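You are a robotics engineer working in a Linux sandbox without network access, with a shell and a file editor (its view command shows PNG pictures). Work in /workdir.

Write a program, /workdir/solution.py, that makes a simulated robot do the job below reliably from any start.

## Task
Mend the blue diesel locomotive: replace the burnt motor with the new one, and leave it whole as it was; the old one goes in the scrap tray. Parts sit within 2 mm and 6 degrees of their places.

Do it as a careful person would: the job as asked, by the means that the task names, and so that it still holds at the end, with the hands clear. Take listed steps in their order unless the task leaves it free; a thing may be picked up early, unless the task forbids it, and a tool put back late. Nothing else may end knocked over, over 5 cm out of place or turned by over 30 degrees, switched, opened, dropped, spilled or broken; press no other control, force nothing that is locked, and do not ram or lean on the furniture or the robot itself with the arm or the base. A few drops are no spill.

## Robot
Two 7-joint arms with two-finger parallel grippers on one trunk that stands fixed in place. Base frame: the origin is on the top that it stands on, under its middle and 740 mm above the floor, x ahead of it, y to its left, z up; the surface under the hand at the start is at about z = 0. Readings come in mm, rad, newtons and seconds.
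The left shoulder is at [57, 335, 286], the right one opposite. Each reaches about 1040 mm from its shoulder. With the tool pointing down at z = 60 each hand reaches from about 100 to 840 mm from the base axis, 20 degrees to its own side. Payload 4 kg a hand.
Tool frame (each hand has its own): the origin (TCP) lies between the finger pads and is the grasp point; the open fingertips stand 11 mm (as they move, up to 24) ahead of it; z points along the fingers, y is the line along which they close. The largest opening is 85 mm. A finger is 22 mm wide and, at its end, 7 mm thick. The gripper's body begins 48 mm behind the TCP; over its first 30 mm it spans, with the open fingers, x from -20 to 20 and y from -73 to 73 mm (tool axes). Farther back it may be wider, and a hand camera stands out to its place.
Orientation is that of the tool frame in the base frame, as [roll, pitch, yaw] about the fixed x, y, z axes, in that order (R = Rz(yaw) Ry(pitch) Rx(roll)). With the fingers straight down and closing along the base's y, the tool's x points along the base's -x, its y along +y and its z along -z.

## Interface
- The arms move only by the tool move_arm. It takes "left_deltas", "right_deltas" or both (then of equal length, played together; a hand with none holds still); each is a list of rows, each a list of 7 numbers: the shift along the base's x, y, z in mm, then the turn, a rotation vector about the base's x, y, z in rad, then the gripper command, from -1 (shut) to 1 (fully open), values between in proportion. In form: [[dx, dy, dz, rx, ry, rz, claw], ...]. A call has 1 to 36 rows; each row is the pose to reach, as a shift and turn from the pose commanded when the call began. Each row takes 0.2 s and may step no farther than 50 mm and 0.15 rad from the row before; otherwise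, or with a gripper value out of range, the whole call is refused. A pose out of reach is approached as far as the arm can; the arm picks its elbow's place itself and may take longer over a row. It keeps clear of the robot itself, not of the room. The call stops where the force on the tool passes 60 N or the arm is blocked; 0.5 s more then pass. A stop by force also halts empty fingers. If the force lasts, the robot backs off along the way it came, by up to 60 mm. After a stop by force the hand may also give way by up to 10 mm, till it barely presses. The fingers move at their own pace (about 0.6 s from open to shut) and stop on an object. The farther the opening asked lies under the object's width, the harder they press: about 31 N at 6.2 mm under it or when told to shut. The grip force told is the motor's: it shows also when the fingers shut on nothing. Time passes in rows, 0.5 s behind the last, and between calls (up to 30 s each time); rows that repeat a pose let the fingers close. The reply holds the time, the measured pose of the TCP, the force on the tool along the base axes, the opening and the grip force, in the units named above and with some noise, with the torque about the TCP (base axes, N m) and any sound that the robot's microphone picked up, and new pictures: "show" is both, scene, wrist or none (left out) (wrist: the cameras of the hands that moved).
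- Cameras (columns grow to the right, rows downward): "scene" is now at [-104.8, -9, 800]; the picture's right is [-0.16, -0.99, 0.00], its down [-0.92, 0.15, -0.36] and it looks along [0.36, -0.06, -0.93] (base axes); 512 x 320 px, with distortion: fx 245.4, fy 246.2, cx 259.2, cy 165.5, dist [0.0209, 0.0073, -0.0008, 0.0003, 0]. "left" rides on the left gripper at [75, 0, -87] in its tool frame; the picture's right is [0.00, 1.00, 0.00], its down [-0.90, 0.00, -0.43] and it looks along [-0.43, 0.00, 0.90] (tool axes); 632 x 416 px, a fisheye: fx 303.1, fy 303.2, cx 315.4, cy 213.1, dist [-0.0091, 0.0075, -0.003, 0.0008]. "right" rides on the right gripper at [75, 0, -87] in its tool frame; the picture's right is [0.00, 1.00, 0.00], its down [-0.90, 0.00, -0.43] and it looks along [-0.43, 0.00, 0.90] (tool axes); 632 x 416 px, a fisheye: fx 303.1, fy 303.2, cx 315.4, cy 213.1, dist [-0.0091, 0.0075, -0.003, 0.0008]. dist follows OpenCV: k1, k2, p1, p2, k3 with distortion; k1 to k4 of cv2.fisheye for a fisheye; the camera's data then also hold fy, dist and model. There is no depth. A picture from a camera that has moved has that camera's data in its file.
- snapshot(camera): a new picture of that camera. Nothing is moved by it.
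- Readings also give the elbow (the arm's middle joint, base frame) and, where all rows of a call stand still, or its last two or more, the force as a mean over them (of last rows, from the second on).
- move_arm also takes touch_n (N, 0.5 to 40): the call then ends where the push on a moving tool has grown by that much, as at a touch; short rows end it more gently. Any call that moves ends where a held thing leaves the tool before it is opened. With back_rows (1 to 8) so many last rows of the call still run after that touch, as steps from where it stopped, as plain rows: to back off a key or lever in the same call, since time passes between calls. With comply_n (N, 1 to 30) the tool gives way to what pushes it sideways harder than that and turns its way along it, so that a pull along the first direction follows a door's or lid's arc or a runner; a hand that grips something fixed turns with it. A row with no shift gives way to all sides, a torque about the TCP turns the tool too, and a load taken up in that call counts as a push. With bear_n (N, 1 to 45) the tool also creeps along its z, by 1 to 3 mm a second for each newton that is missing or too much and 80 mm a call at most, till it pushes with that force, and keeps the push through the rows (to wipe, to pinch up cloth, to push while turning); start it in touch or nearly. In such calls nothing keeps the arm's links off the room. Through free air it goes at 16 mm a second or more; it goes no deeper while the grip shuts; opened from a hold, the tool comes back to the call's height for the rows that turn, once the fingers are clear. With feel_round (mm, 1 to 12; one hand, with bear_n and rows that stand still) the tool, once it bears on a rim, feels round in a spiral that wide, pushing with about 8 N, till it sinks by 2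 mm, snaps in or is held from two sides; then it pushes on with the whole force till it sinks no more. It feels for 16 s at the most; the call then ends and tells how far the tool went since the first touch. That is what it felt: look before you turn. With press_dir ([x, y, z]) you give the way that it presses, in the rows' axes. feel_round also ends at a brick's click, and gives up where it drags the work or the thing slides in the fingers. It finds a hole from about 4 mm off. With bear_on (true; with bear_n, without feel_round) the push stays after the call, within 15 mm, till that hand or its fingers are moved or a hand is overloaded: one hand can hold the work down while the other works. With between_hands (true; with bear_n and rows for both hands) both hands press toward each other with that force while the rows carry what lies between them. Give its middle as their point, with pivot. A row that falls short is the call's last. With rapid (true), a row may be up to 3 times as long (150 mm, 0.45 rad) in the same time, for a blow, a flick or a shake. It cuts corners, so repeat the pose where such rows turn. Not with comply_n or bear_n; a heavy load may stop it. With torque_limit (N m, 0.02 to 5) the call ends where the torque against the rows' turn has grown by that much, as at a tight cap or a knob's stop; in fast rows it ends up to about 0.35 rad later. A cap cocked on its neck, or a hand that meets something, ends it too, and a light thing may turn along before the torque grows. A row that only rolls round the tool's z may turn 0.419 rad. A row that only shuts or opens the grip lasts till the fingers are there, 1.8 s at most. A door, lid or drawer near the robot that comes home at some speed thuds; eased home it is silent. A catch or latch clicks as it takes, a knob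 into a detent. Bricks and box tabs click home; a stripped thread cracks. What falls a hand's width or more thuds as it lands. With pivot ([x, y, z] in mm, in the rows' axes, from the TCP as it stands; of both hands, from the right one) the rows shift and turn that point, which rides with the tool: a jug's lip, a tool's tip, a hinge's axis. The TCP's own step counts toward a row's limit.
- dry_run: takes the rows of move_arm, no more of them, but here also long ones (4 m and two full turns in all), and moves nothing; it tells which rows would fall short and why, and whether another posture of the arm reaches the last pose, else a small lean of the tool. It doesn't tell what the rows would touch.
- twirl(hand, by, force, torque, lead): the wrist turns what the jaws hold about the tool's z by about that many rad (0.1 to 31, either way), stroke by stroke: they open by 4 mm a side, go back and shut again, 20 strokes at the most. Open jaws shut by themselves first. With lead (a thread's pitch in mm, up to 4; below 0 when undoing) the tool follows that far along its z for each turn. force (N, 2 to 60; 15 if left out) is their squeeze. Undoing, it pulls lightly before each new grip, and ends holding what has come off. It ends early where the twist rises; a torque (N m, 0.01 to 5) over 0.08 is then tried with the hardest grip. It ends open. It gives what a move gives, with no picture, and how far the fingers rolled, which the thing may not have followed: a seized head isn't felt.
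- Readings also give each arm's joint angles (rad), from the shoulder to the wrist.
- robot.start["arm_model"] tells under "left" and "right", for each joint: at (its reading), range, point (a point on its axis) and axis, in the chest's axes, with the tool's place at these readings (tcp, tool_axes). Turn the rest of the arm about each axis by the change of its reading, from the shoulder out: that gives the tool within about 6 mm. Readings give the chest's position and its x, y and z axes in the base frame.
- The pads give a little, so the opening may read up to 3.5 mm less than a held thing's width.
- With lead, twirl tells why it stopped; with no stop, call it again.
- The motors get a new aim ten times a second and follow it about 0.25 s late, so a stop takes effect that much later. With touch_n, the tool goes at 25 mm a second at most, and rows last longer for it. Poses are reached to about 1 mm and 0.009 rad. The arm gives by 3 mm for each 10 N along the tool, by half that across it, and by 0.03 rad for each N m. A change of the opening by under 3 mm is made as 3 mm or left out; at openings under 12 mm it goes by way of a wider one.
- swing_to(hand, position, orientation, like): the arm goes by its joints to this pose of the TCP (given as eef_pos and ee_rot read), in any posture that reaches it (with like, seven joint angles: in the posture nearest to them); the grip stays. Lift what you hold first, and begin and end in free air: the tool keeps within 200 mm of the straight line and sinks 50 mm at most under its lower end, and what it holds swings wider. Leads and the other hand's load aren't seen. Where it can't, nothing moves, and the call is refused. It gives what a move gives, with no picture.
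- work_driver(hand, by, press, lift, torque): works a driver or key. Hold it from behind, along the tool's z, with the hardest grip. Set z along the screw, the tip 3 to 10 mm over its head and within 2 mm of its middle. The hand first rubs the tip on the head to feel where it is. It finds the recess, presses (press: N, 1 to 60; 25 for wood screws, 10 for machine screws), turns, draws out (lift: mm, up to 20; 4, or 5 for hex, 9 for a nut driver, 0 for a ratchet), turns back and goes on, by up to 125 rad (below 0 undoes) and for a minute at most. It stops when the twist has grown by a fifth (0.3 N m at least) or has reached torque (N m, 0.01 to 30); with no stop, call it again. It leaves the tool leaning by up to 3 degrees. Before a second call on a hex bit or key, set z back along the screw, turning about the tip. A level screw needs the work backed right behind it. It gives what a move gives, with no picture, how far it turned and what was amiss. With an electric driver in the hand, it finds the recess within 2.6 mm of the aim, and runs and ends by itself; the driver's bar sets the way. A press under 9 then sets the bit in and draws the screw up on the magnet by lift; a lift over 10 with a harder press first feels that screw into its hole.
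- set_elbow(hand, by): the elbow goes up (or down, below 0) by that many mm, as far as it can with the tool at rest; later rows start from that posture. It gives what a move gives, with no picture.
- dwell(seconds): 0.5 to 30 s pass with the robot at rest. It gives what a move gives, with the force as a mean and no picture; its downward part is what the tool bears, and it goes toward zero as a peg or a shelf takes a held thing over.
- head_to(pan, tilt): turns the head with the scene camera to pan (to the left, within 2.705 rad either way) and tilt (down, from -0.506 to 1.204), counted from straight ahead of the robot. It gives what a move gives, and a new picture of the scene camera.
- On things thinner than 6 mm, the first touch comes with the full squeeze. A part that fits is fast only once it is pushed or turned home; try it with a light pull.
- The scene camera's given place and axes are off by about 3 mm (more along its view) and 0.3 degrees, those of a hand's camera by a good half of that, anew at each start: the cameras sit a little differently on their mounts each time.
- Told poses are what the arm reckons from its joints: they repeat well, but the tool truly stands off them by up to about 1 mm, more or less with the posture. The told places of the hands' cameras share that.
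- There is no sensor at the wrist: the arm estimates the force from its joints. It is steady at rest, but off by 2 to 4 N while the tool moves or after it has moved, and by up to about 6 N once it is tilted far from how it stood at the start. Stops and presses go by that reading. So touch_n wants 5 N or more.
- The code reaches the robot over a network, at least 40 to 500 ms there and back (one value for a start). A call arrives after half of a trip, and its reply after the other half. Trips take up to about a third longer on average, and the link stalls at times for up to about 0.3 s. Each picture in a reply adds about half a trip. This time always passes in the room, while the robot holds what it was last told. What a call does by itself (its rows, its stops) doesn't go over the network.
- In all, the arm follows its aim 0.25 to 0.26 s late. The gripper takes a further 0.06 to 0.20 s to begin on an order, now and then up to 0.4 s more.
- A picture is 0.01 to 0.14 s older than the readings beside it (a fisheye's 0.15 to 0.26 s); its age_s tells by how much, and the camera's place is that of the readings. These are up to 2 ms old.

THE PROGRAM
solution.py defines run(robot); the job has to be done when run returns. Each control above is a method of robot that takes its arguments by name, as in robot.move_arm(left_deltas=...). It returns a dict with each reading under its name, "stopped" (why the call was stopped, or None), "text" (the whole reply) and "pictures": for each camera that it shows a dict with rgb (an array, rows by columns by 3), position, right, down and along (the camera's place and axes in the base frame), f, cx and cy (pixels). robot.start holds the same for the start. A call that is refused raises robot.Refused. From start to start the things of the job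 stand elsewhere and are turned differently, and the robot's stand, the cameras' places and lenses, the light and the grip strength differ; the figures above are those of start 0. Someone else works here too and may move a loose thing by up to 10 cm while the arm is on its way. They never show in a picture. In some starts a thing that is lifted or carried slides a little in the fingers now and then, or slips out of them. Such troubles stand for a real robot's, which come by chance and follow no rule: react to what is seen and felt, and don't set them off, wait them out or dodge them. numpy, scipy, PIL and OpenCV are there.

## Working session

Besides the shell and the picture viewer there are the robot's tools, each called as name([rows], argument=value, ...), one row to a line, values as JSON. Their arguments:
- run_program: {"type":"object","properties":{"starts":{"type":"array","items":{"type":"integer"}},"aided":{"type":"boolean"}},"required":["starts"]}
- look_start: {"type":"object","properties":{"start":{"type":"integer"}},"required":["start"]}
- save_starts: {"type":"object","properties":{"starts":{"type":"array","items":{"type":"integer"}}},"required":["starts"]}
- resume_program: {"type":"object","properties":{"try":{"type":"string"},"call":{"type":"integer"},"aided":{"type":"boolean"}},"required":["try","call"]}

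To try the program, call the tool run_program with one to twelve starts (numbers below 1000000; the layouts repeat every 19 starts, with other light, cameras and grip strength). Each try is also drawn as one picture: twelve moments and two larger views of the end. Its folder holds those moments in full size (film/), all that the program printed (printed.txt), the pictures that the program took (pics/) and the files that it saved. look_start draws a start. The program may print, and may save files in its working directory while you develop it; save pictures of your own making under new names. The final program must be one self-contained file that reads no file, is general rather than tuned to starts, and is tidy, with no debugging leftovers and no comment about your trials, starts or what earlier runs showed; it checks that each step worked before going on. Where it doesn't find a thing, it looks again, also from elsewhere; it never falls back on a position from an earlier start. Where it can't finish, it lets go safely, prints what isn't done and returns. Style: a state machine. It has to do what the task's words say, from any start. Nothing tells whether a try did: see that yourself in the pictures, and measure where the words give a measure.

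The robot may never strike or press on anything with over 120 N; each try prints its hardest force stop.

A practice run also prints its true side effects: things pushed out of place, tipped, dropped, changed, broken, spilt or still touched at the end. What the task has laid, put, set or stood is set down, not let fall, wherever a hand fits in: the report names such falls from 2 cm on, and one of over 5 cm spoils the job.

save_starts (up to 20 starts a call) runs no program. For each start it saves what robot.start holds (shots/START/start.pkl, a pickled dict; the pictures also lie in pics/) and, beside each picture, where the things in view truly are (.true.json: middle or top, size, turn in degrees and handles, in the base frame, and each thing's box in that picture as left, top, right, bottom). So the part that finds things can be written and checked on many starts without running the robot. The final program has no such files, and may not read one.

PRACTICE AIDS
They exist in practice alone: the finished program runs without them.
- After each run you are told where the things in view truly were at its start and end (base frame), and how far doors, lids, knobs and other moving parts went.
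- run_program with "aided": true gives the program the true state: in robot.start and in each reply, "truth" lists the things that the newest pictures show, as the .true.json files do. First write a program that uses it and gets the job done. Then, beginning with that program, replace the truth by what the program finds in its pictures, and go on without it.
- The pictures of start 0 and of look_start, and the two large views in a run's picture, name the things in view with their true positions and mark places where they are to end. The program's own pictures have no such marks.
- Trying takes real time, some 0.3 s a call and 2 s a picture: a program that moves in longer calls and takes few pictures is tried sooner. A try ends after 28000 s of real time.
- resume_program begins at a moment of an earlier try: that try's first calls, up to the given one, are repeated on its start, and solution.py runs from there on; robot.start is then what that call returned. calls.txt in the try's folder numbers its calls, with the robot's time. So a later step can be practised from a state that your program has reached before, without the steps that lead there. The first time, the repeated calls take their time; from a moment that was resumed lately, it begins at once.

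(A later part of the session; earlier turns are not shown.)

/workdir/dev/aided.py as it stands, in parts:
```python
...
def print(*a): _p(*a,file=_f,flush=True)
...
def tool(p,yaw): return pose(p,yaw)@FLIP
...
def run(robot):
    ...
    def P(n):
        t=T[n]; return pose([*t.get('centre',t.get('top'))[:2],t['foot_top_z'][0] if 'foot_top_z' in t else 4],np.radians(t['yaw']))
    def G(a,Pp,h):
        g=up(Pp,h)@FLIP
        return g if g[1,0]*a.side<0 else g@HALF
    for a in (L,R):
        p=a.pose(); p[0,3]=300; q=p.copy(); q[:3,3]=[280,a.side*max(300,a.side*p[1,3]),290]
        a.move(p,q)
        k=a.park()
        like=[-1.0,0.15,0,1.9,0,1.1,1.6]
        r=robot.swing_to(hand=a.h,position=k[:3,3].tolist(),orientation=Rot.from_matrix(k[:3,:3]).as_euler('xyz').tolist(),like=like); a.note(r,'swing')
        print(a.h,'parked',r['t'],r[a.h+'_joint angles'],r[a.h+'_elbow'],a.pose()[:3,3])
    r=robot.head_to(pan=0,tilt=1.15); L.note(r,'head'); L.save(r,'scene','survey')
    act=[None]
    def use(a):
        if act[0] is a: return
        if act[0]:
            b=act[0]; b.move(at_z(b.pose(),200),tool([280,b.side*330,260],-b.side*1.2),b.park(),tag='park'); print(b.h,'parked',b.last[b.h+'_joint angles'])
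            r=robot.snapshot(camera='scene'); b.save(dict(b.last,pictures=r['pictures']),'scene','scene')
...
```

```bash
mkdir -p /workdir/dev && cd /workdir && cat > dev/v0.py <<'E'
import numpy as np, cv2, pickle, glob
from scipy.spatial.transform import Rotation as Rot
np.set_printoptions(precision=2,suppress=True,linewidth=170)
def L(f): return pickle.load(open(sorted(glob.glob(f))[0],'rb'))
def pose(p,yaw=0.):
    T=np.eye(4); T[:3,:3]=Rot.from_euler('z',yaw).as_matrix(); T[:3,3]=p; return T
def project(p,X):
    c=(X-np.array(p['position']))@np.array([p['right'],p['down'],p['along']]).T
    k=p['dist']
    if p['model']=='fisheye':
        r=np.hypot(c[...,0],c[...,1])+1e-9; t=np.arctan2(r,c[...,2]); t2=t*t
        s=t*(1+t2*(k[0]+t2*(k[1]+t2*(k[2]+t2*k[3]))))/r
        x,y=c[...,0]*s,c[...,1]*s
    else:
        x,y=c[...,0]/c[...,2],c[...,1]/c[...,2]; r2=x*x+y*y
        s=1+r2*(k[0]+r2*(k[1]+r2*k[4]))
        x,y=x*s+2*k[2]*x*y+k[3]*(r2+2*x*x),y*s+k[2]*(r2+2*y*y)+2*k[3]*x*y
    return np.stack([p['f']*x+p['cx'],p['fy']*y+p['cy']],-1)
def ortho(p,T,hx,hy,res,z=0):
    xs=np.arange(-hx,hx+1e-6,res); ys=np.arange(hy,-hy-1e-6,-res)
    X,Y=np.meshgrid(xs,ys); P=np.stack([X,Y,X*0+z],-1)@T[:3,:3].T+T[:3,3]
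    uv=project(p,P).astype(np.float32)
    return cv2.remap(np.ascontiguousarray(p['rgb']),uv[...,0],uv[...,1],cv2.INTER_CUBIC)
def truth(p,n):
    t=p['T'][n]; return pose([*t.get('centre',t.get('top'))[:2],t['foot_top_z'][0] if 'foot_top_z' in t else 4],np.radians(t['yaw']))
def grid(im,hx,hy,res,step=10):
    im=np.ascontiguousarray(im[...,::-1])
    for x in np.arange(-(hx//step)*step,hx+1,step):
        u=int(round((x+hx)/res)); cv2.line(im,(u,0),(u,8),(0,255,255),1); cv2.line(im,(u,im.shape[0]-8),(u,im.shape[0]),(0,255,255),1)
        cv2.putText(im,str(int(x)),(u-10,20),0,0.35,(0,255,255),1)
    for y in np.arange(-(hy//5)*5,hy+1,5):
        v=int(round((hy-y)/res)); cv2.line(im,(0,v),(8,v),(0,255,255),1)
    return im
E
cat > /tmp/t.py <<'E'
import sys; sys.path.insert(0,'dev')
from v0 import *
R='runs/010_start3/'
ims=[]
for f,n,z in [('*locobo_near.pkl','locomotive body',36),('*circbo_near.pkl','circuit board',2),('*burnmo_near.pkl','diesel chassis',34),('*newmo_placed.pkl','new motor',8),('*burnmo_near.pkl','diesel chassis',12)]:
    p=L(R+f); im=ortho(p,truth(p,n),120,24,0.17,z); im=(255*(im/255.)**0.7).astype(np.uint8)
    ims.append(grid(im,120,24,0.17))
cv2.imwrite('/tmp/a.png',np.vstack(ims))
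E
python3 /tmp/t.py
```

```text
(no output)
```

View /tmp/a.png

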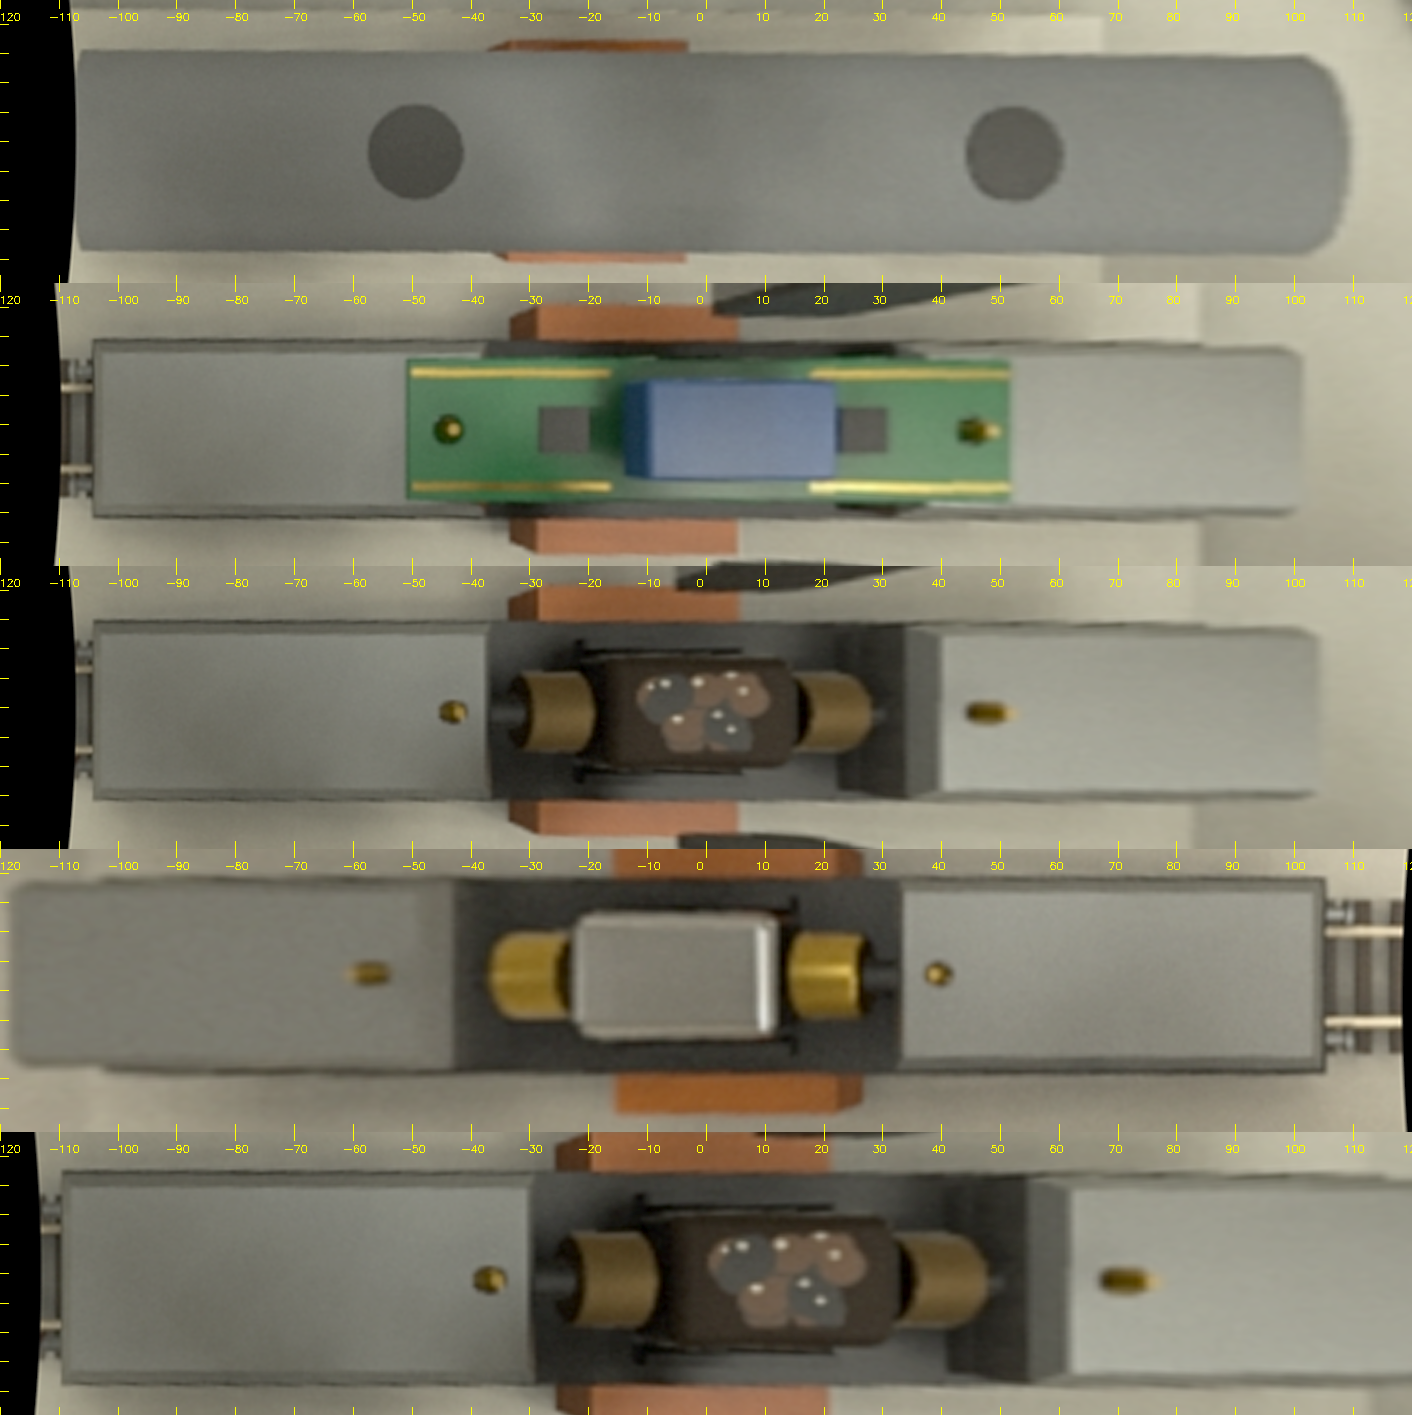

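```bash
cd /workdir; cat > /tmp/t.py <<'E'
import sys; sys.path.insert(0,'dev')
from v0 import *
runs=sorted(glob.glob('runs/009_*')+glob.glob('runs/010_*'))
def white(p):
    im=p['rgb'].reshape(-1,3).astype(float) if p['cam']=='scene' else p['rgb'][:260,100:-100].reshape(-1,3).astype(float)
    if p['cam']=='scene': im=ortho(p,pose([280,0,0]),150,350,4).reshape(-1,3).astype(float)
    l=im.sum(1); m=(l>np.percentile(l,50))&(l<np.percentile(l,90)); return np.median(im[m],0)
def samp(p,n,pts):
    T=truth(p,n); uv=project(p,np.array(pts,float)@T[:3,:3].T+T[:3,3]).astype(np.float32)
    return cv2.remap(cv2.blur(np.ascontiguousarray(p['rgb']).astype(np.float32),(3,3) if p['cam']!='scene' else (1,1)),uv[None,:,0],uv[None,:,1],1)[0]/white(p)
S=[('roof','locobo_far','locomotive body',[[80,0,36],[-80,0,36],[0,0,36],[25,0,36]]),('fan','locobo_far','locomotive body',[[50,0,36],[-50,0,36]]),
('green','circbo_far','circuit board',[[36,0,2],[-36,0,2]]),('blue','circbo_far','circuit board',[[0,0,10]]),
('chtop','burnmo_far','diesel chassis',[[70,0,34],[-70,0,34]]),('orange','burnmo_far','service stand',[[0,21.5,25],[0,-21.5,25]]),
('bfly','burnmo_far','burnt motor',[[24,0,15],[-24,0,15]]),('bcan','burnmo_far','burnt motor',[[12,5,16],[-12,-5,16]]),('floor','burnmo_far','burnt motor',[[24,12,0],[24,-12,0],[-24,12,0]]),
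('brass','newmo_far','new motor',[[24,0,15],[-24,0,15],[24,3,14],[-24,-3,14]]),('can','newmo_far','new motor',[[0,0,16]]),('wtray','newmo_far','new motor',[[0,30,0],[0,-30,0]]),
('red','burnmo_placed','diesel scrap',[[0,30,0],[0,-30,0]]),
('s_roof','survey','locomotive body',[[80,0,36],[-80,0,36],[0,0,36]]),('s_red','survey','diesel scrap',[[0,0,0]]),('s_brass','survey','new motor',[[24,0,12],[-24,0,12]]),('s_wtray','survey','new motor',[[0,30,0],[0,-30,0]])]
for name,tag,n,pts in S:
    A=[]
    for r in runs:
        try: p=L(r+'/*'+tag+'.pkl'); A+=list(samp(p,n,pts))
        except Exception as e: pass
    A=np.array(A); l=A.mean(1); ch=A/A.sum(1,keepdims=True)*3
    q=lambda x:np.percentile(x,[2,50,98])
    print(f'{name:8s}',len(A),'lum',q(l),'r',q(ch[:,0]),'g',q(ch[:,1]),'b',q(ch[:,2]))
for r in runs: print(r[5:],white(L(r+'/*survey.pkl')),white(L(r+'/*locobo_far.pkl')),L(r+'/*locobo_far.pkl')['f'],L(r+'/*survey.pkl')['f'])
E
python3 /tmp/t.py
```

```text
roof     56 lum [0.52 0.72 0.83] r [0.94 0.95 0.97] g [0.97 0.98 0.99] b [1.04 1.06 1.08]
fan      28 lum [0.25 0.39 0.56] r [0.96 0.98 1.01] g [0.98 0.99 1.  ] b [0.99 1.03 1.05]
green    26 lum [0.37 0.58 0.97] r [0.62 0.72 0.88] g [1.1  1.32 1.47] b [0.91 0.97 1.02]
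blue     13 lum [0.6  0.82 0.97] r [0.56 0.68 0.75] g [0.87 0.89 0.91] b [1.33 1.44 1.57]
chtop    26 lum [0.67 0.9  1.29] r [0.94 0.96 0.98] g [0.98 0.99 1.  ] b [1.03 1.05 1.07]
orange   26 lum [0.45 0.65 0.73] r [1.38 1.53 1.61] g [0.88 0.89 0.92] b [0.51 0.58 0.71]
bfly     26 lum [0.3  0.41 0.51] r [1.3  1.35 1.42] g [1.04 1.05 1.06] b [0.53 0.6  0.66]
bcan     26 lum [0.16 0.22 0.37] r [1.15 1.17 1.26] g [0.96 0.98 1.  ] b [0.77 0.85 0.88]
floor    39 lum [0.18 0.36 0.47] r [0.96 0.97 1.03] g [0.97 0.98 1.  ] b [0.97 1.04 1.06]
brass    52 lum [0.41 0.59 1.17] r [1.08 1.45 1.56] g [1.04 1.15 1.18] b [0.27 0.39 0.87]
can      13 lum [0.91 1.23 1.64] r [0.88 0.95 0.97] g [0.97 0.98 0.99] b [1.04 1.07 1.13]
wtray    26 lum [1.03 1.25 1.33] r [0.97 0.98 0.99] g [0.98 1.   1.  ] b [1.02 1.02 1.04]
red      26 lum [0.64 0.72 0.78] r [1.45 1.52 1.57] g [0.71 0.73 0.76] b [0.72 0.76 0.8 ]
s_roof   42 lum [0.63 0.7  0.76] r [0.93 0.95 0.97] g [0.97 0.98 0.99] b [1.04 1.06 1.08]
s_red    14 lum [0.53 0.56 0.57] r [1.74 1.79 1.84] g [0.6  0.63 0.65] b [0.56 0.59 0.62]
s_brass  28 lum [0.51 0.81 1.27] r [1.   1.1  1.26] g [1.01 1.04 1.11] b [0.64 0.86 0.99]
s_wtray  28 lum [0.98 1.23 1.36] r [0.97 0.98 0.99] g [0.99 0.99 1.  ] b [1.01 1.03 1.04]
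009_start0 [180. 158. 131.] [163. 147. 134.] 303.1 245.4
009_start8 [155. 141. 117.] [176. 155. 128.] 303.1 235.1
010_start1 [146. 126. 108.] [164. 143. 117.] 303.1 199.8
010_start10 [177. 164. 143.] [178. 161. 136.] 303.1 206.2
010_start11 [156. 154. 137.] [173. 146. 119.] 303.1 200.5
010_start12 [167. 154. 132.] [169. 158. 135.] 303.1 220.1
010_start13 [162. 149. 127.] [151. 130. 105.] 303.1 203.0
010_start14 [151. 137. 112.] [153. 137. 110.] 303.1 247.3
010_start2 [158. 145. 125.] [171. 155. 131.] 303.1 268.5
010_start3 [149. 149. 126.] [141. 137. 114.] 303.1 253.9
010_start4 [138. 127. 115.] [154. 139. 124.] 303.1 193.1
010_start5 [154. 141. 120.] [179. 154. 129.] 303.1 243.6
010_start6 [178. 161. 132.] [161. 146. 124.] 303.1 234.4
010_start9 [187. 159. 129.] [166. 156. 134.] 303.1 195.8
```

```bash
cd /workdir; cat > /tmp/t.py <<'E'
import json,glob,numpy as np,cv2
ims=[]
for s in range(19):
    T={}
    for f in glob.glob(f'shots/{s}/pics/*.true.json'):
        d=json.load(open(f)); d=d if isinstance(d,list) else d.get('things',d)
        for t in d:
            if 'size' in t: T[t['name']]=t
    im=np.full((200,300,3),255,np.uint8)
    for n,t in T.items():
        c=np.array(t.get('centre',t.get('top'))[:2]); y=np.radians(t['yaw']); R=np.array([[np.cos(y),-np.sin(y)],[np.sin(y),np.cos(y)]])
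        P=np.array([[1,1],[1,-1],[-1,-1],[-1,1]])*np.array(t['size'][:2])/2@R.T+c
        cv2.polylines(im,[np.c_[150-P[:,1]/3.2,200-P[:,0]/3.2].astype(np.int32)],True,(0,0,200) if 'scrap' in n else (0,0,0),1)
    cv2.putText(im,str(s),(3,14),0,.5,(200,0,0)); im[0]=im[:,0]=128; ims.append(im)
    if s<3: print(T.get('locomotive leaflet'),list(T))
ims.append(ims[0]*0)
cv2.imwrite('/tmp/a.png',np.vstack([np.hstack(ims[i:i+5]) for i in range(0,20,5)]))
E
python3 /tmp/t.py
```

```text
{'name': 'locomotive leaflet', 'centre': [572.0, -53.0, 133.0], 'size': [420.0, 193.0, 265.0], 'yaw': -82.0, 'tilt': 0, 'foot_top_z': [0.0, 265.0], 'box': [-25, 116, 265, 440]} ['service stand', 'new motor', 'diesel chassis', 'locomotive body', 'diesel scrap', 'locomotive leaflet', 'spares tray', 'scrap tray']
{'name': 'locomotive leaflet', 'centre': [548.0, 27.0, 133.0], 'size': [420.0, 193.0, 265.0], 'yaw': -91.0, 'tilt': 0, 'foot_top_z': [0.0, 265.0], 'box': [28, 148, 401, 382]} ['service stand', 'new motor', 'diesel chassis', 'locomotive body', 'diesel scrap', 'locomotive leaflet', 'spares tray', 'scrap tray']
{'name': 'locomotive leaflet', 'centre': [542.0, -120.0, 133.0], 'size': [420.0, 193.0, 265.0], 'yaw': -86.0, 'tilt': 0, 'foot_top_z': [0.0, 265.0], 'box': [-13, 126, 302, 399]} ['service stand', 'new motor', 'diesel chassis', 'locomotive body', 'diesel scrap', 'locomotive leaflet', 'spares tray', 'scrap tray']
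```

View /tmp/a.png

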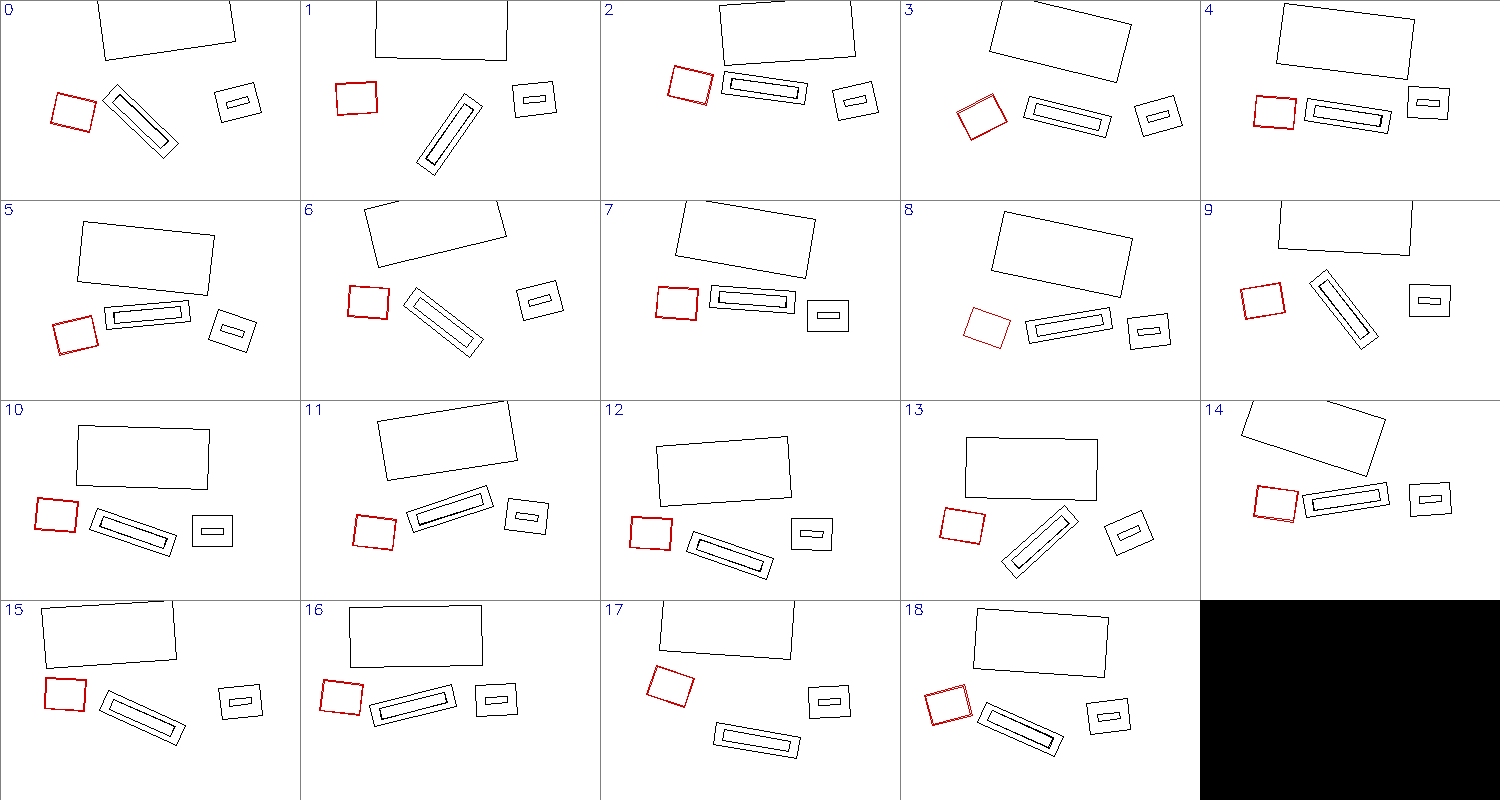

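```bash
cd /workdir; cat > dev/vision.py <<'E'
import cv2
import numpy as np
from scipy.spatial.transform import Rotation

# ---------------------------------------------------------------- geometry


def pose(x=0.0, y=0.0, z=0.0, yaw=0.0):
    """An upright frame as a 4 x 4 matrix."""
    c, s = np.cos(yaw), np.sin(yaw)
    return np.array([[c, -s, 0, x], [s, c, 0, y], [0, 0, 1, z], [0, 0, 0, 1.0]])


def apply(frame, points):
    return np.asarray(points, float) @ frame[:3, :3].T + frame[:3, 3]


def yaw_of(frame):
    return np.arctan2(frame[1, 0], frame[0, 0])


def at_height(frame, z):
    moved = frame.copy()
    moved[2, 3] = z
    return moved


def apart(a, b):
    return np.linalg.norm(a[:2, 3] - b[:2, 3])


def facing(frame, direction):
    """The frame or its half turn, whichever has its x nearer to the direction."""
    return frame if frame[:2, 0] @ np.asarray(direction)[:2] >= 0 else frame @ pose(yaw=np.pi)


def grid(x0, x1, y0, y1, step):
    return np.stack(np.meshgrid(np.arange(x0, x1, step), np.arange(y0, y1, step), indexing="ij"), -1)


def raised(xy, z):
    return np.concatenate([xy, np.full(xy.shape[:-1] + (1,), float(z))], -1)


# ---------------------------------------------------------------- how things look

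DARK, LIGHT = (-1 / 3, -1 / 3, -1 / 3), (1 / 3, 1 / 3, 1 / 3)
GREEN, BRASS, BLUE, RED = (-1, 1, 0), (0, 1, -1), (-1, 0, 1), (1, -1, 0)


def tints(colours):
    """Shade-free measures of white-balanced colours."""
    r, g, b = np.moveaxis(colours, -1, 0)
    level = (r + g + b) / 3 + 0.03
    return {"light": np.log(level), "dark": -np.log(level), "green": (g - np.maximum(r, b)) / level,
            "blue": (b - r) / level, "brass": (np.minimum(r, g) - b) / level, "red": (r - g) / level}


def cue(tint, full, *pairs):
    """At each end of a thing, the tint at a point exceeds that at a second point (or a number) by `full`."""
    def mirror(p, sx, sy):
        return (p[0] * sx, p[1] * sy, p[2]) if isinstance(p, tuple) else p
    return [(tint, full, [(mirror(a, sx, sy), mirror(b, sx, sy)) for a, b in pairs for sy in (1, -1)])
            for sx in (1, -1)]


def edge(channel, points, normals, mirrors=((1, 1), (1, -1), (-1, 1), (-1, -1))):
    """Rows of point, normal and the colour channel that falls along that normal."""
    rows = np.hstack([points, np.broadcast_to(normals, np.shape(points)), np.tile(channel, (len(points), 1))])
    return np.vstack([rows * [sx, sy, 1, sx, sy, 1, 1, 1, 1] for sx, sy in mirrors])


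def side(channel, x0, x1, y, z, out=1, **options):
    return edge(channel, np.linspace((x0, y, z), (x1, y, z), int((x1 - x0) / 3) + 2), (0, out, 0), **options)


def end(channel, x, y0, y1, z, out=1, **options):
    return edge(channel, np.linspace((x, y0, z), (x, y1, z), int((y1 - y0) / 1.5) + 2), (out, 0, 0), **options)


def ring(channel, x, z, radius, count):
    angles = (np.arange(count) + 0.5) * np.pi / count
    normals = np.c_[np.cos(angles), np.sin(angles), np.zeros(count)]
    return edge(channel, normals * radius + (x, 0, z), normals)


class Look:
    def __init__(self, cues, edges):
        self.cues = [group for groups in cues for group in groups]
        self.edges = np.vstack(edges)


NEAR, FAR = ((1, 1), (1, -1)), ((-1, 1), (-1, -1))
BODY_LOOK = Look(
    [cue("dark", 0.4, ((52, 0, 36), (63, 0, 36)), ((48, 0, 36), (37, 0, 36)), ((50, 2, 36), (50, 12, 36))),
     cue("blue", 0.08, ((10, 8, 36), 0.0), ((30, 8, 36), 0.0), ((75, 8, 36), 0.0), ((95, 8, 36), 0.0))],
    [ring(DARK, 50, 36, 8, 12)])
BOARD_LOOK = Look(
    [cue("green", 0.2, ((36, 5, 2), (36, 17, 2)), ((47, 5, 2), (57, 5, 2)), ((40, 5, 2), (40, 17, 2))),
     cue("blue", 0.4, ((8, 3, 10), (36, 3, 2)))],
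    [side(GREEN, 20, 49, 8.75, 2), side(GREEN, 20, 49, 10.25, 2, -1), end(GREEN, 51, 1, 7, 2),
     end(GREEN, 28, 0.7, 2.5, 2, -1), side(GREEN, 22, 27, 4, 2, -1), ring(tuple(-np.array(GREEN)), 44, 2, 2.2, 4)])
WHEELS = cue("brass", 0.35, ((24, 2, 13), (24, 14, 8)), ((24, 2, 13), (6, 2, 16)), ((24, 2, 13), (44, 2, 8)))
WHEEL_EDGES = [side(BRASS, 21, 27, 7, 8), end(BRASS, 19, 0.5, 2.5, 14.8, -1, mirrors=NEAR),
               end(BRASS, 29, 0.5, 2.5, 14.8, mirrors=FAR)]
NEW_LOOK = Look([WHEELS, cue("light", 0.5, ((7, 3, 16), -0.9))], WHEEL_EDGES)
BURNT_LOOK = Look([WHEELS, cue("dark", 0.5, ((7, 3, 16), 0.3))], WHEEL_EDGES)
JAWS = cue("red", 0.4, ((13, 21.5, 25), (13, 33, 25)), ((13, 21.5, 25), (30, 21.5, 25)), ((13, 21.5, 25), (13, 11, 25)))
BLOCKS = cue("blue", 0.06, ((60, 8, 47), 0.0), ((75, 8, 47), 0.0), ((92, 8, 47), 0.0))
CHASSIS_LOOK = Look([JAWS, BLOCKS],
                    [side(LIGHT, 42, 98, 13.5, 47), end(LIGHT, 38, 1, 11, 47, -1), end(LIGHT, 102, 1, 11, 47, mirrors=NEAR),
                     ring(BRASS, 44, 48, 2, 3)])
TRAY_LOOK = Look(
    [cue("red", 0.6, ((56, 10, 12), (76, 10, 12)), ((56, 40, 12), (76, 40, 12))),
     cue("red", 0.6, ((20, 41, 12), (20, 61, 12)), ((54, 41, 12), (54, 61, 12)))],
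    [side(RED, 5, 55, 50, 16), end(RED, 65, 5, 40, 16)])


# ---------------------------------------------------------------- seeing

class View:
    """A picture, balanced so that the table is white, and where its camera stood."""

    def __init__(self, picture, tool=None, screens=()):
        self.picture, self.tool, self.screens = picture, tool, list(screens)
        self.eye = np.array(picture["position"], float)
        self.axes = np.array([picture["right"], picture["down"], picture["along"]], float)
        self.rgb = picture["rgb"].astype(np.float32)
        table = raised(grid(100, 450, -400, 400, 8), 0)
        colours = self.colours(table)[self.shows(table)]
        level = colours.sum(1)
        low, high = np.percentile(level, (50, 90))
        self.rgb /= np.median(colours[(level >= low) & (level <= high)], 0)

    def pixels(self, points):
        x, y, z = np.moveaxis((points - self.eye) @ self.axes.T, -1, 0)
        p, k = self.picture, self.picture["dist"]
        if p["model"] == "fisheye":
            r = np.hypot(x, y) + 1e-9
            t = np.arctan2(r, z)
            scale = t * np.polyval([*k[::-1], 1], t * t) / r
            x, y = x * scale, y * scale
        else:
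            x, y = x / z, y / z
            r2 = x * x + y * y
            scale = np.polyval([k[4], k[1], k[0], 1], r2)
            x, y = (x * scale + 2 * k[2] * x * y + k[3] * (r2 + 2 * x * x),
                    y * scale + 2 * k[3] * x * y + k[2] * (r2 + 2 * y * y))
        return np.stack([p["f"] * x + p["cx"], p["fy"] * y + p["cy"]], -1)

    def colours(self, points):
        uv = self.pixels(points).astype(np.float32)
        return cv2.remap(self.rgb, uv[..., 0], uv[..., 1], cv2.INTER_LINEAR, borderMode=cv2.BORDER_REPLICATE)

    def shows(self, points, own=0):
        """Whether points lie in the picture and not behind a screen, a box that rides on the tool."""
        uv = self.pixels(points)
        size = np.array(self.rgb.shape[1::-1])
        shown = ((uv > 2) & (uv < size - 3)).all(-1) & (np.linalg.norm(uv - size / 2, axis=-1) < 0.49 * size[0])
        if self.screens:
            inward = np.linalg.inv(self.tool)
            eye = apply(inward, self.eye)
            rays = apply(inward, points) - eye + 1e-9
            for low, high in self.screens[:len(self.screens) - own]:
                a, b = (np.array(low) - eye) / rays, (np.array(high) - eye) / rays
                enter = np.minimum(a, b).max(-1)
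                shown &= (enter > np.maximum(a, b).min(-1)) | (enter > 1) | (enter < 0)
        return shown

    def search(self, look, z, area, step):
        """The best place and turn for a thing whose underside is at z, and its score from 0 to 1."""
        rim = int(110 / step)
        x0, x1, y0, y1 = area
        cells = grid(x0 - rim * step, x1 + rim * step, y0 - rim * step, y1 + rim * step, step)
        nx, ny = np.array(cells.shape[:2]) - 2 * rim
        layers = {}

        def tint_at(tint, point, turn):
            if not isinstance(point, tuple):
                return point
            if point[2] not in layers:
                points = raised(cells, z + point[2])
                colours = cv2.GaussianBlur(self.colours(points), (0, 0), 0.6)
                colours[~self.shows(points)] = np.nan
                layers[point[2]] = tints(np.maximum(colours, 0))
            i, j = np.rint(apply(turn, point)[:2] / step).astype(int) + rim
            return layers[point[2]][tint][i:i + nx, j:j + ny]

        best = (0.0, None)
        for yaw in np.radians(np.arange(-180, 0, 4)):
            turn, score = pose(yaw=yaw), 0
            for tint, full, pairs in look.cues:
                met = sum(np.nan_to_num(np.tanh((tint_at(tint, a, turn) - tint_at(tint, b, turn)) * (2 / full)), nan=0.25)
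                          for a, b in pairs)
                score = score + np.log(np.maximum(met / len(pairs), 0.03))
            score = cv2.GaussianBlur(np.exp(score / len(look.cues)), (0, 0), 0.7)
            i, j = np.unravel_index(score.argmax(), score.shape)
            if score[i, j] > best[0]:
                best = (float(score[i, j]), pose(*cells[i + rim, j + rim], z, yaw))
        return best

    def fit(self, look, guess, give=(20, 20, 3, 0.001, 0.001, 0.2), own=0, spans=(5, 4, 3, 2, 1.5, 1.2, 1.2)):
        """Pulls the look's edges onto those of the picture; `give` says how far each freedom is in doubt."""
        flip = guess[:3, 0] @ (self.eye - guess[:3, 3]) < 0
        frame = guess @ pose(yaw=np.pi * flip)
        points, normals, channels = np.split(look.edges, 3, axis=1)
        tangents = np.cross((0, 0, 1), normals)
        total, stiffness = np.zeros(6), np.diag(np.array(give, float) ** -2)
        for span in spans:
            offsets = np.arange(-span - 0.8, span + 0.9, 0.2)
            lines = apply(frame, points[:, None] + offsets[:, None] * normals[:, None])
            along = tangents @ frame[:3, :3].T
            profile = sum(np.einsum("nkc,nc->nk", self.colours(lines + s * along[:, None]), channels)
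                          for s in (-0.6, 0, 0.6)) / 3
            fall = cv2.GaussianBlur(-np.gradient(profile, 0.2, axis=1), (9, 1), 1.5)[:, 3:-3]
            offsets = offsets[3:-3]
            k = 1 + (fall * np.exp(-0.5 * (offsets / span) ** 2))[:, 1:-1].argmax(1)
            before, peak, after = (fall[np.arange(len(k)), k + d] for d in (-1, 0, 1))
            miss = offsets[k] + 0.1 * np.clip((before - after) / np.minimum(before - 2 * peak + after, -1e-6), -3, 3)
            seen = self.shows(lines[:, [0, -1]], own).all(1)
            spots = apply(frame, points)
            sharp = np.linalg.norm(self.pixels(spots + normals @ frame[:3, :3].T) - self.pixels(spots), axis=1)
            strong = seen * np.clip(peak / sharp / 0.02, 0, 1) ** 2
            rays = (spots - self.eye) @ frame[:3, :3]
            pull = normals - np.outer((normals * rays).sum(1) / rays[:, 2], (0, 0, 1))
            slopes = np.hstack([pull, np.cross(points, pull)])
            change = np.zeros(6)
            for _ in range(6):
                left = miss - slopes @ change
                weights = strong * (sharp / 0.7) ** 2 / (1 + (left / (0.25 * span)) ** 2) ** 2
                change = np.linalg.solve(slopes.T @ (slopes * weights[:, None]) + stiffness,
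                                         slopes.T @ (weights * miss) - stiffness @ total)
            total += change
            step = pose(*change[:3])
            step[:3, :3] = Rotation.from_rotvec(change[3:]).as_matrix()
            frame = frame @ step
        self.dbg = (left, strong, seen, sharp)
        support = (strong * (np.abs(left) * np.minimum(sharp, 1.5) < 0.7)).sum() / max(seen.sum(), 0.4 * len(seen))
        return support, frame @ pose(yaw=np.pi * flip)


def finger_screens(width):
    boxes = [((-22, -45, -80), (22, 45, -45))]
    for inner, outer, top, tip, half in ((width / 2 - 0.5, width / 2 + 10, -20, 25, 12.5), (width / 2 - 4, 75, -60, -17, 21)):
        boxes += [((-half, inner, top), (half, outer, tip)), ((-half, -outer, top), (half, -inner, tip))]
    return boxes
E
cat > dev/data.py <<'E'
import sys; sys.path.insert(0,'/workdir/dev')
from v0 import L, truth, glob, pickle, ortho, grid as gridlines
from vision import *
np.set_printoptions(precision=2,suppress=True,linewidth=170)
runs=sorted(glob.glob('/workdir/runs/009_*')+glob.glob('/workdir/runs/010_*'))
def view(p):
    if p['cam']=='scene': return View(p)
    r=p['read']; h=p['cam']; T=np.eye(4); T[:3,:3]=Rotation.from_euler('xyz',r[h+'_ee_rot']).as_matrix(); T[:3,3]=r[h+'_eef_pos']
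    return View(p,T,finger_screens(r[h+'_width']))
def tr(p,n):
    T=truth(p,n)
    if n=='diesel chassis': T[2,3]=0
    if n=='diesel scrap': T[2,3]=0
    return T
def err(T,G):
    D=np.linalg.inv(G)@facing(T,G[:2,0]); return np.r_[D[:3,3],np.degrees(yaw_of(D))]
E
cat > /tmp/t.py <<'E'
import sys,time; sys.path.insert(0,'dev')
from data import *
for tag,n,look in [('survey','locomotive body',BODY_LOOK),('survey','new motor',NEW_LOOK),('survey','diesel scrap',TRAY_LOOK),('locobo_far','locomotive body',BODY_LOOK),('circbo_far','circuit board',BOARD_LOOK),('burnmo_far','diesel chassis',CHASSIS_LOOK),('burnmo_far','burnt motor',BURNT_LOOK),('newmo_far','new motor',NEW_LOOK),('burnmo_placed','burnt motor',BURNT_LOOK)]:
    S=[];E=[];Q=[];F=[];t=time.time()
    for r in runs:
        for f in sorted(glob.glob(r+'/*'+tag+'.pkl')):
            p=L(f); v=view(p); G=tr(p,n); x,y=G[:2,3]+[13,-7]
            s,T=v.search(look,G[2,3],(100,480,-450,450),3) if tag=='survey' else v.search(look,G[2,3],(x-130,x+130,y-130,y+130),2)
            S.append(s); E.append(err(T,G))
            if tag!='survey':
                q,T=v.fit(look,T); Q.append(q); F.append(err(T,G))
    print(tag,n,len(S),round((time.time()-t)/len(S),2),'score',np.sort(S)[[0,1,len(S)//2,-1]],'coarse max',np.abs(E).max(0),np.median(np.abs(E),0))
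    if Q: print('    q',np.sort(Q)[[0,1,len(Q)//2,-1]],'fine mean',np.mean(F,0),'sd',np.std(F,0))
E
python3 /tmp/t.py
```

```text
survey locomotive body 14 0.13 score [0.95 0.95 0.97 0.99] coarse max [8.14 8.23 0.   2.  ] [3.57 2.87 0.   1.  ]
survey new motor 14 0.11 score [0.88 0.89 0.94 0.98] coarse max [11.42  7.48  0.    5.  ] [5.68 2.58 0.   2.5 ]
survey diesel scrap 14 0.09 score [1. 1. 1. 1.] coarse max [9.44 9.93 0.   3.  ] [3.77 4.18 0.   1.5 ]
locobo_far locomotive body 25 0.11 score [0.95 0.97 0.98 1.  ] coarse max [3.16 3.78 0.   2.  ] [1.4  1.26 0.   1.  ]
    q [0.96 0.96 1.   1.  ] fine mean [-0.51 -0.45  0.67 -0.11] sd [1.71 1.44 1.5  0.34]
circbo_far circuit board 24 0.13 score [0.9  0.91 0.99 1.  ] coarse max [4.56 3.11 0.   3.  ] [1.4 1.1 0.  1. ]
    q [0.51 0.56 0.73 0.88] fine mean [-0.42 -0.52 -1.04 -0.01] sd [1.56 1.44 1.56 0.42]
burnmo_far diesel chassis 13 0.15 score [0.93 0.94 0.98 0.99] coarse max [7.45 2.83 0.   2.  ] [1.41 1.14 0.   1.  ]
    q [0.48 0.62 0.71 0.88] fine mean [-1.54 -0.8   0.65  0.26] sd [1.46 1.04 3.05 0.41]
burnmo_far burnt motor 13 0.15 score [0.95 0.96 0.96 0.98] coarse max [4.67 3.81 0.   4.  ] [1.14 1.4  0.   1.  ]
    q [0.57 0.64 0.71 0.93] fine mean [ 0.39 -0.73 -1.1   0.03] sd [1.78 1.01 2.31 0.43]
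newmo_far new motor 15 0.15 score [1. 1. 1. 1.] coarse max [3.59 4.6  0.   4.  ] [1.31 0.98 0.   2.  ]
    q [0.61 0.64 0.71 0.96] fine mean [-0.45  0.46 -0.88  0.18] sd [1.78 1.91 1.16 0.67]
burnmo_placed burnt motor 13 0.15 score [0.93 0.93 0.94 0.96] coarse max [2.29 3.08 0.   5.  ] [1.13 2.7  0.   2.  ]
    q [0.61 0.61 0.82 1.  ] fine mean [ 0.08 -0.7  -1.06 -0.16] sd [1.3  1.21 1.02 0.42]
```

```bash
cd /workdir; cat > /tmp/t.py <<'E'
import sys,time; sys.path.insert(0,'dev')
from data import *
# reference: body fit in the same start and camera, then average pictures in that frame
def fits(r,tag,n,look,k=0):
    p=L(sorted(glob.glob(r+'/*'+tag+'.pkl'))[k]); v=view(p); G=tr(p,n); q,T=v.fit(look,G); return p,v,facing(T,v.eye-T[:3,3]),G
D={}
acc={}
for r in runs:
    if 'start13' in r: continue
    p,v,B,G=fits(r,'locobo_near','locomotive body',BODY_LOOK)
    for tag,n,look,dz in [('locobo_far','locomotive body',BODY_LOOK,0),('locobo_grip','locomotive body',BODY_LOOK,0),('circbo_far','circuit board',BOARD_LOOK,18),('circbo_near','circuit board',BOARD_LOOK,18),('burnmo_far','diesel chassis',CHASSIS_LOOK,-29),('burnmo_near','diesel chassis',CHASSIS_LOOK,-29),('burnmo_far','burnt motor',BURNT_LOOK,0),('burnmo_near','burnt motor',BURNT_LOOK,0)]:
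        p,v,T,G=fits(r,tag,n,look); D.setdefault((tag,n),[]).append(err(T,B@pose(z=dz)))
        if tag=='circbo_near': acc.setdefault('board',[]).append(ortho(dict(p,rgb=v.rgb),T,60,16,0.085,2))
        if tag=='burnmo_near' and n=='diesel chassis': acc.setdefault('ch',[]).append(ortho(dict(p,rgb=v.rgb),T@pose(50),60,18,0.085,47))
    try:
        p,v,T,G=fits(r,'newmo_near','new motor',NEW_LOOK); acc.setdefault('m',[]).append(ortho(dict(p,rgb=v.rgb),T,60,13,0.085,15))
        p,v,T2,G=fits(r,'newmo_far','new motor',NEW_LOOK); D.setdefault('new far-near',[]).append(err(T2,T))
    except IndexError: pass
for k,a in D.items(): print(k,np.median(a,0),np.std(a,0))
u8=lambda a:(np.clip(np.mean(a,0)/1.3,0,1)**0.8*255).astype(np.uint8)
cv2.imwrite('/tmp/a.png',np.vstack([gridlines(u8(acc[k]),60,h,0.085,5) for k,h in (('board',16),('ch',18),('m',13))]))
E
python3 /tmp/t.py
```

```text
('locobo_far', 'locomotive body') [ 0.18  0.11 -0.01 -0.01] [0.23 0.35 0.25 0.03]
('locobo_grip', 'locomotive body') [-0.02 -0.11  0.25  0.22] [0.19 0.33 0.25 0.3 ]
('circbo_far', 'circuit board') [-0.06  0.4  -1.25  0.13] [0.21 0.31 0.32 0.26]
('circbo_near', 'circuit board') [ 0.08  0.15 -0.59  0.04] [0.19 0.2  0.4  0.06]
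('burnmo_far', 'diesel chassis') [0.69 0.11 0.86 0.  ] [0.51 0.47 1.18 0.38]
('burnmo_near', 'diesel chassis') [-1.43 -0.03 -5.08  0.04] [1.17 0.38 3.25 0.21]
('burnmo_far', 'burnt motor') [-0.75  0.38 -1.94  0.05] [0.77 0.47 1.49 0.43]
('burnmo_near', 'burnt motor') [-1.46  0.19 -1.83  0.07] [0.44 0.26 0.69 0.48]
new far-near [0.85 0.16 1.35 0.36] [0.8  0.22 1.46 0.97]
```

View /tmp/a.png

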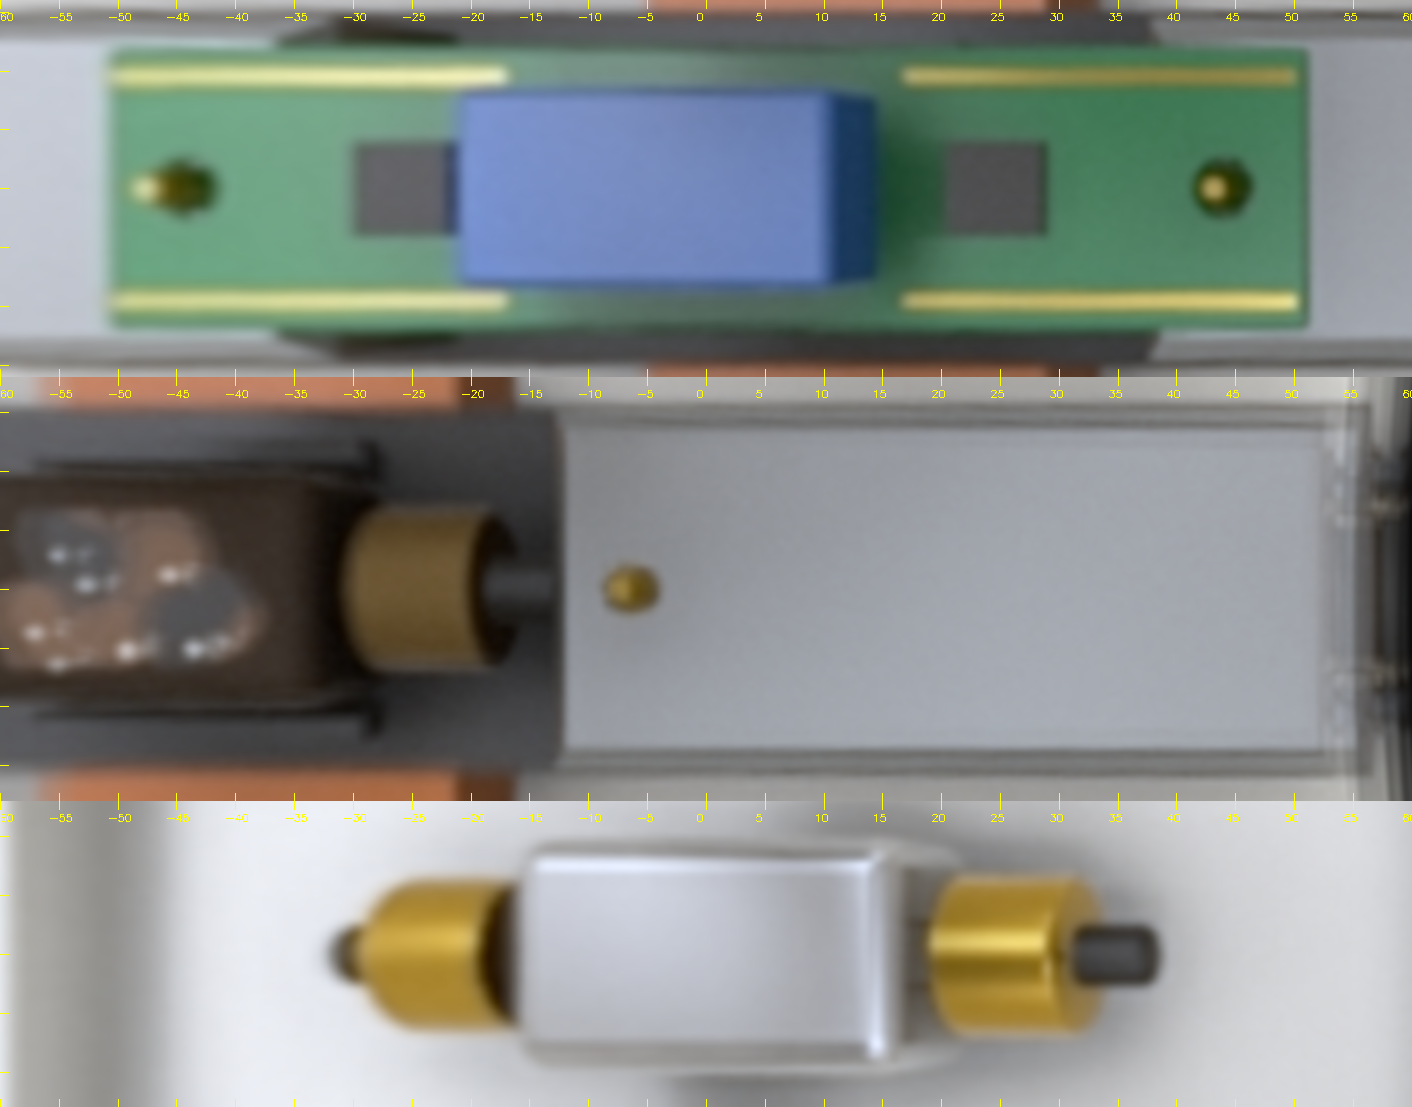

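```bash
cd /workdir; cat > /tmp/t.py <<'E'
import sys,time; sys.path.insert(0,'dev')
from data import *
acc={}
for r in runs:
    if 'start13' in r: continue
    p=L(r+'/*locobo_near.pkl'); v=view(p); q,B=v.fit(BODY_LOOK,tr(p,'locomotive body')); B=facing(B,v.eye-B[:3,3])@pose(z=-29)
    for tag in ('burnmo_far','burnmo_near','burnmo_lift'):
        p=L(r+'/*'+tag+'.pkl'); v=view(p)
        acc.setdefault(tag+'a',[]).append(ortho(dict(p,rgb=v.rgb),B@pose(72),42,19,0.12,47))
        acc.setdefault(tag+'b',[]).append(ortho(dict(p,rgb=v.rgb),B@pose(-66),42,19,0.12,47))
    if 'start3' in r: print(apply(np.linalg.inv(B),v.eye))
u8=lambda a:(np.clip(np.mean(a,0)/1.3,0,1)**0.8*255).astype(np.uint8)
cv2.imwrite('/tmp/a.png',np.vstack([np.hstack([gridlines(u8(acc[k+s]),42,19,0.12,5) for s in 'ba']) for k in ('burnmo_far','burnmo_near')]))
E
python3 /tmp/t.py
```

```text
[ 76.25   0.02 182.14]
```

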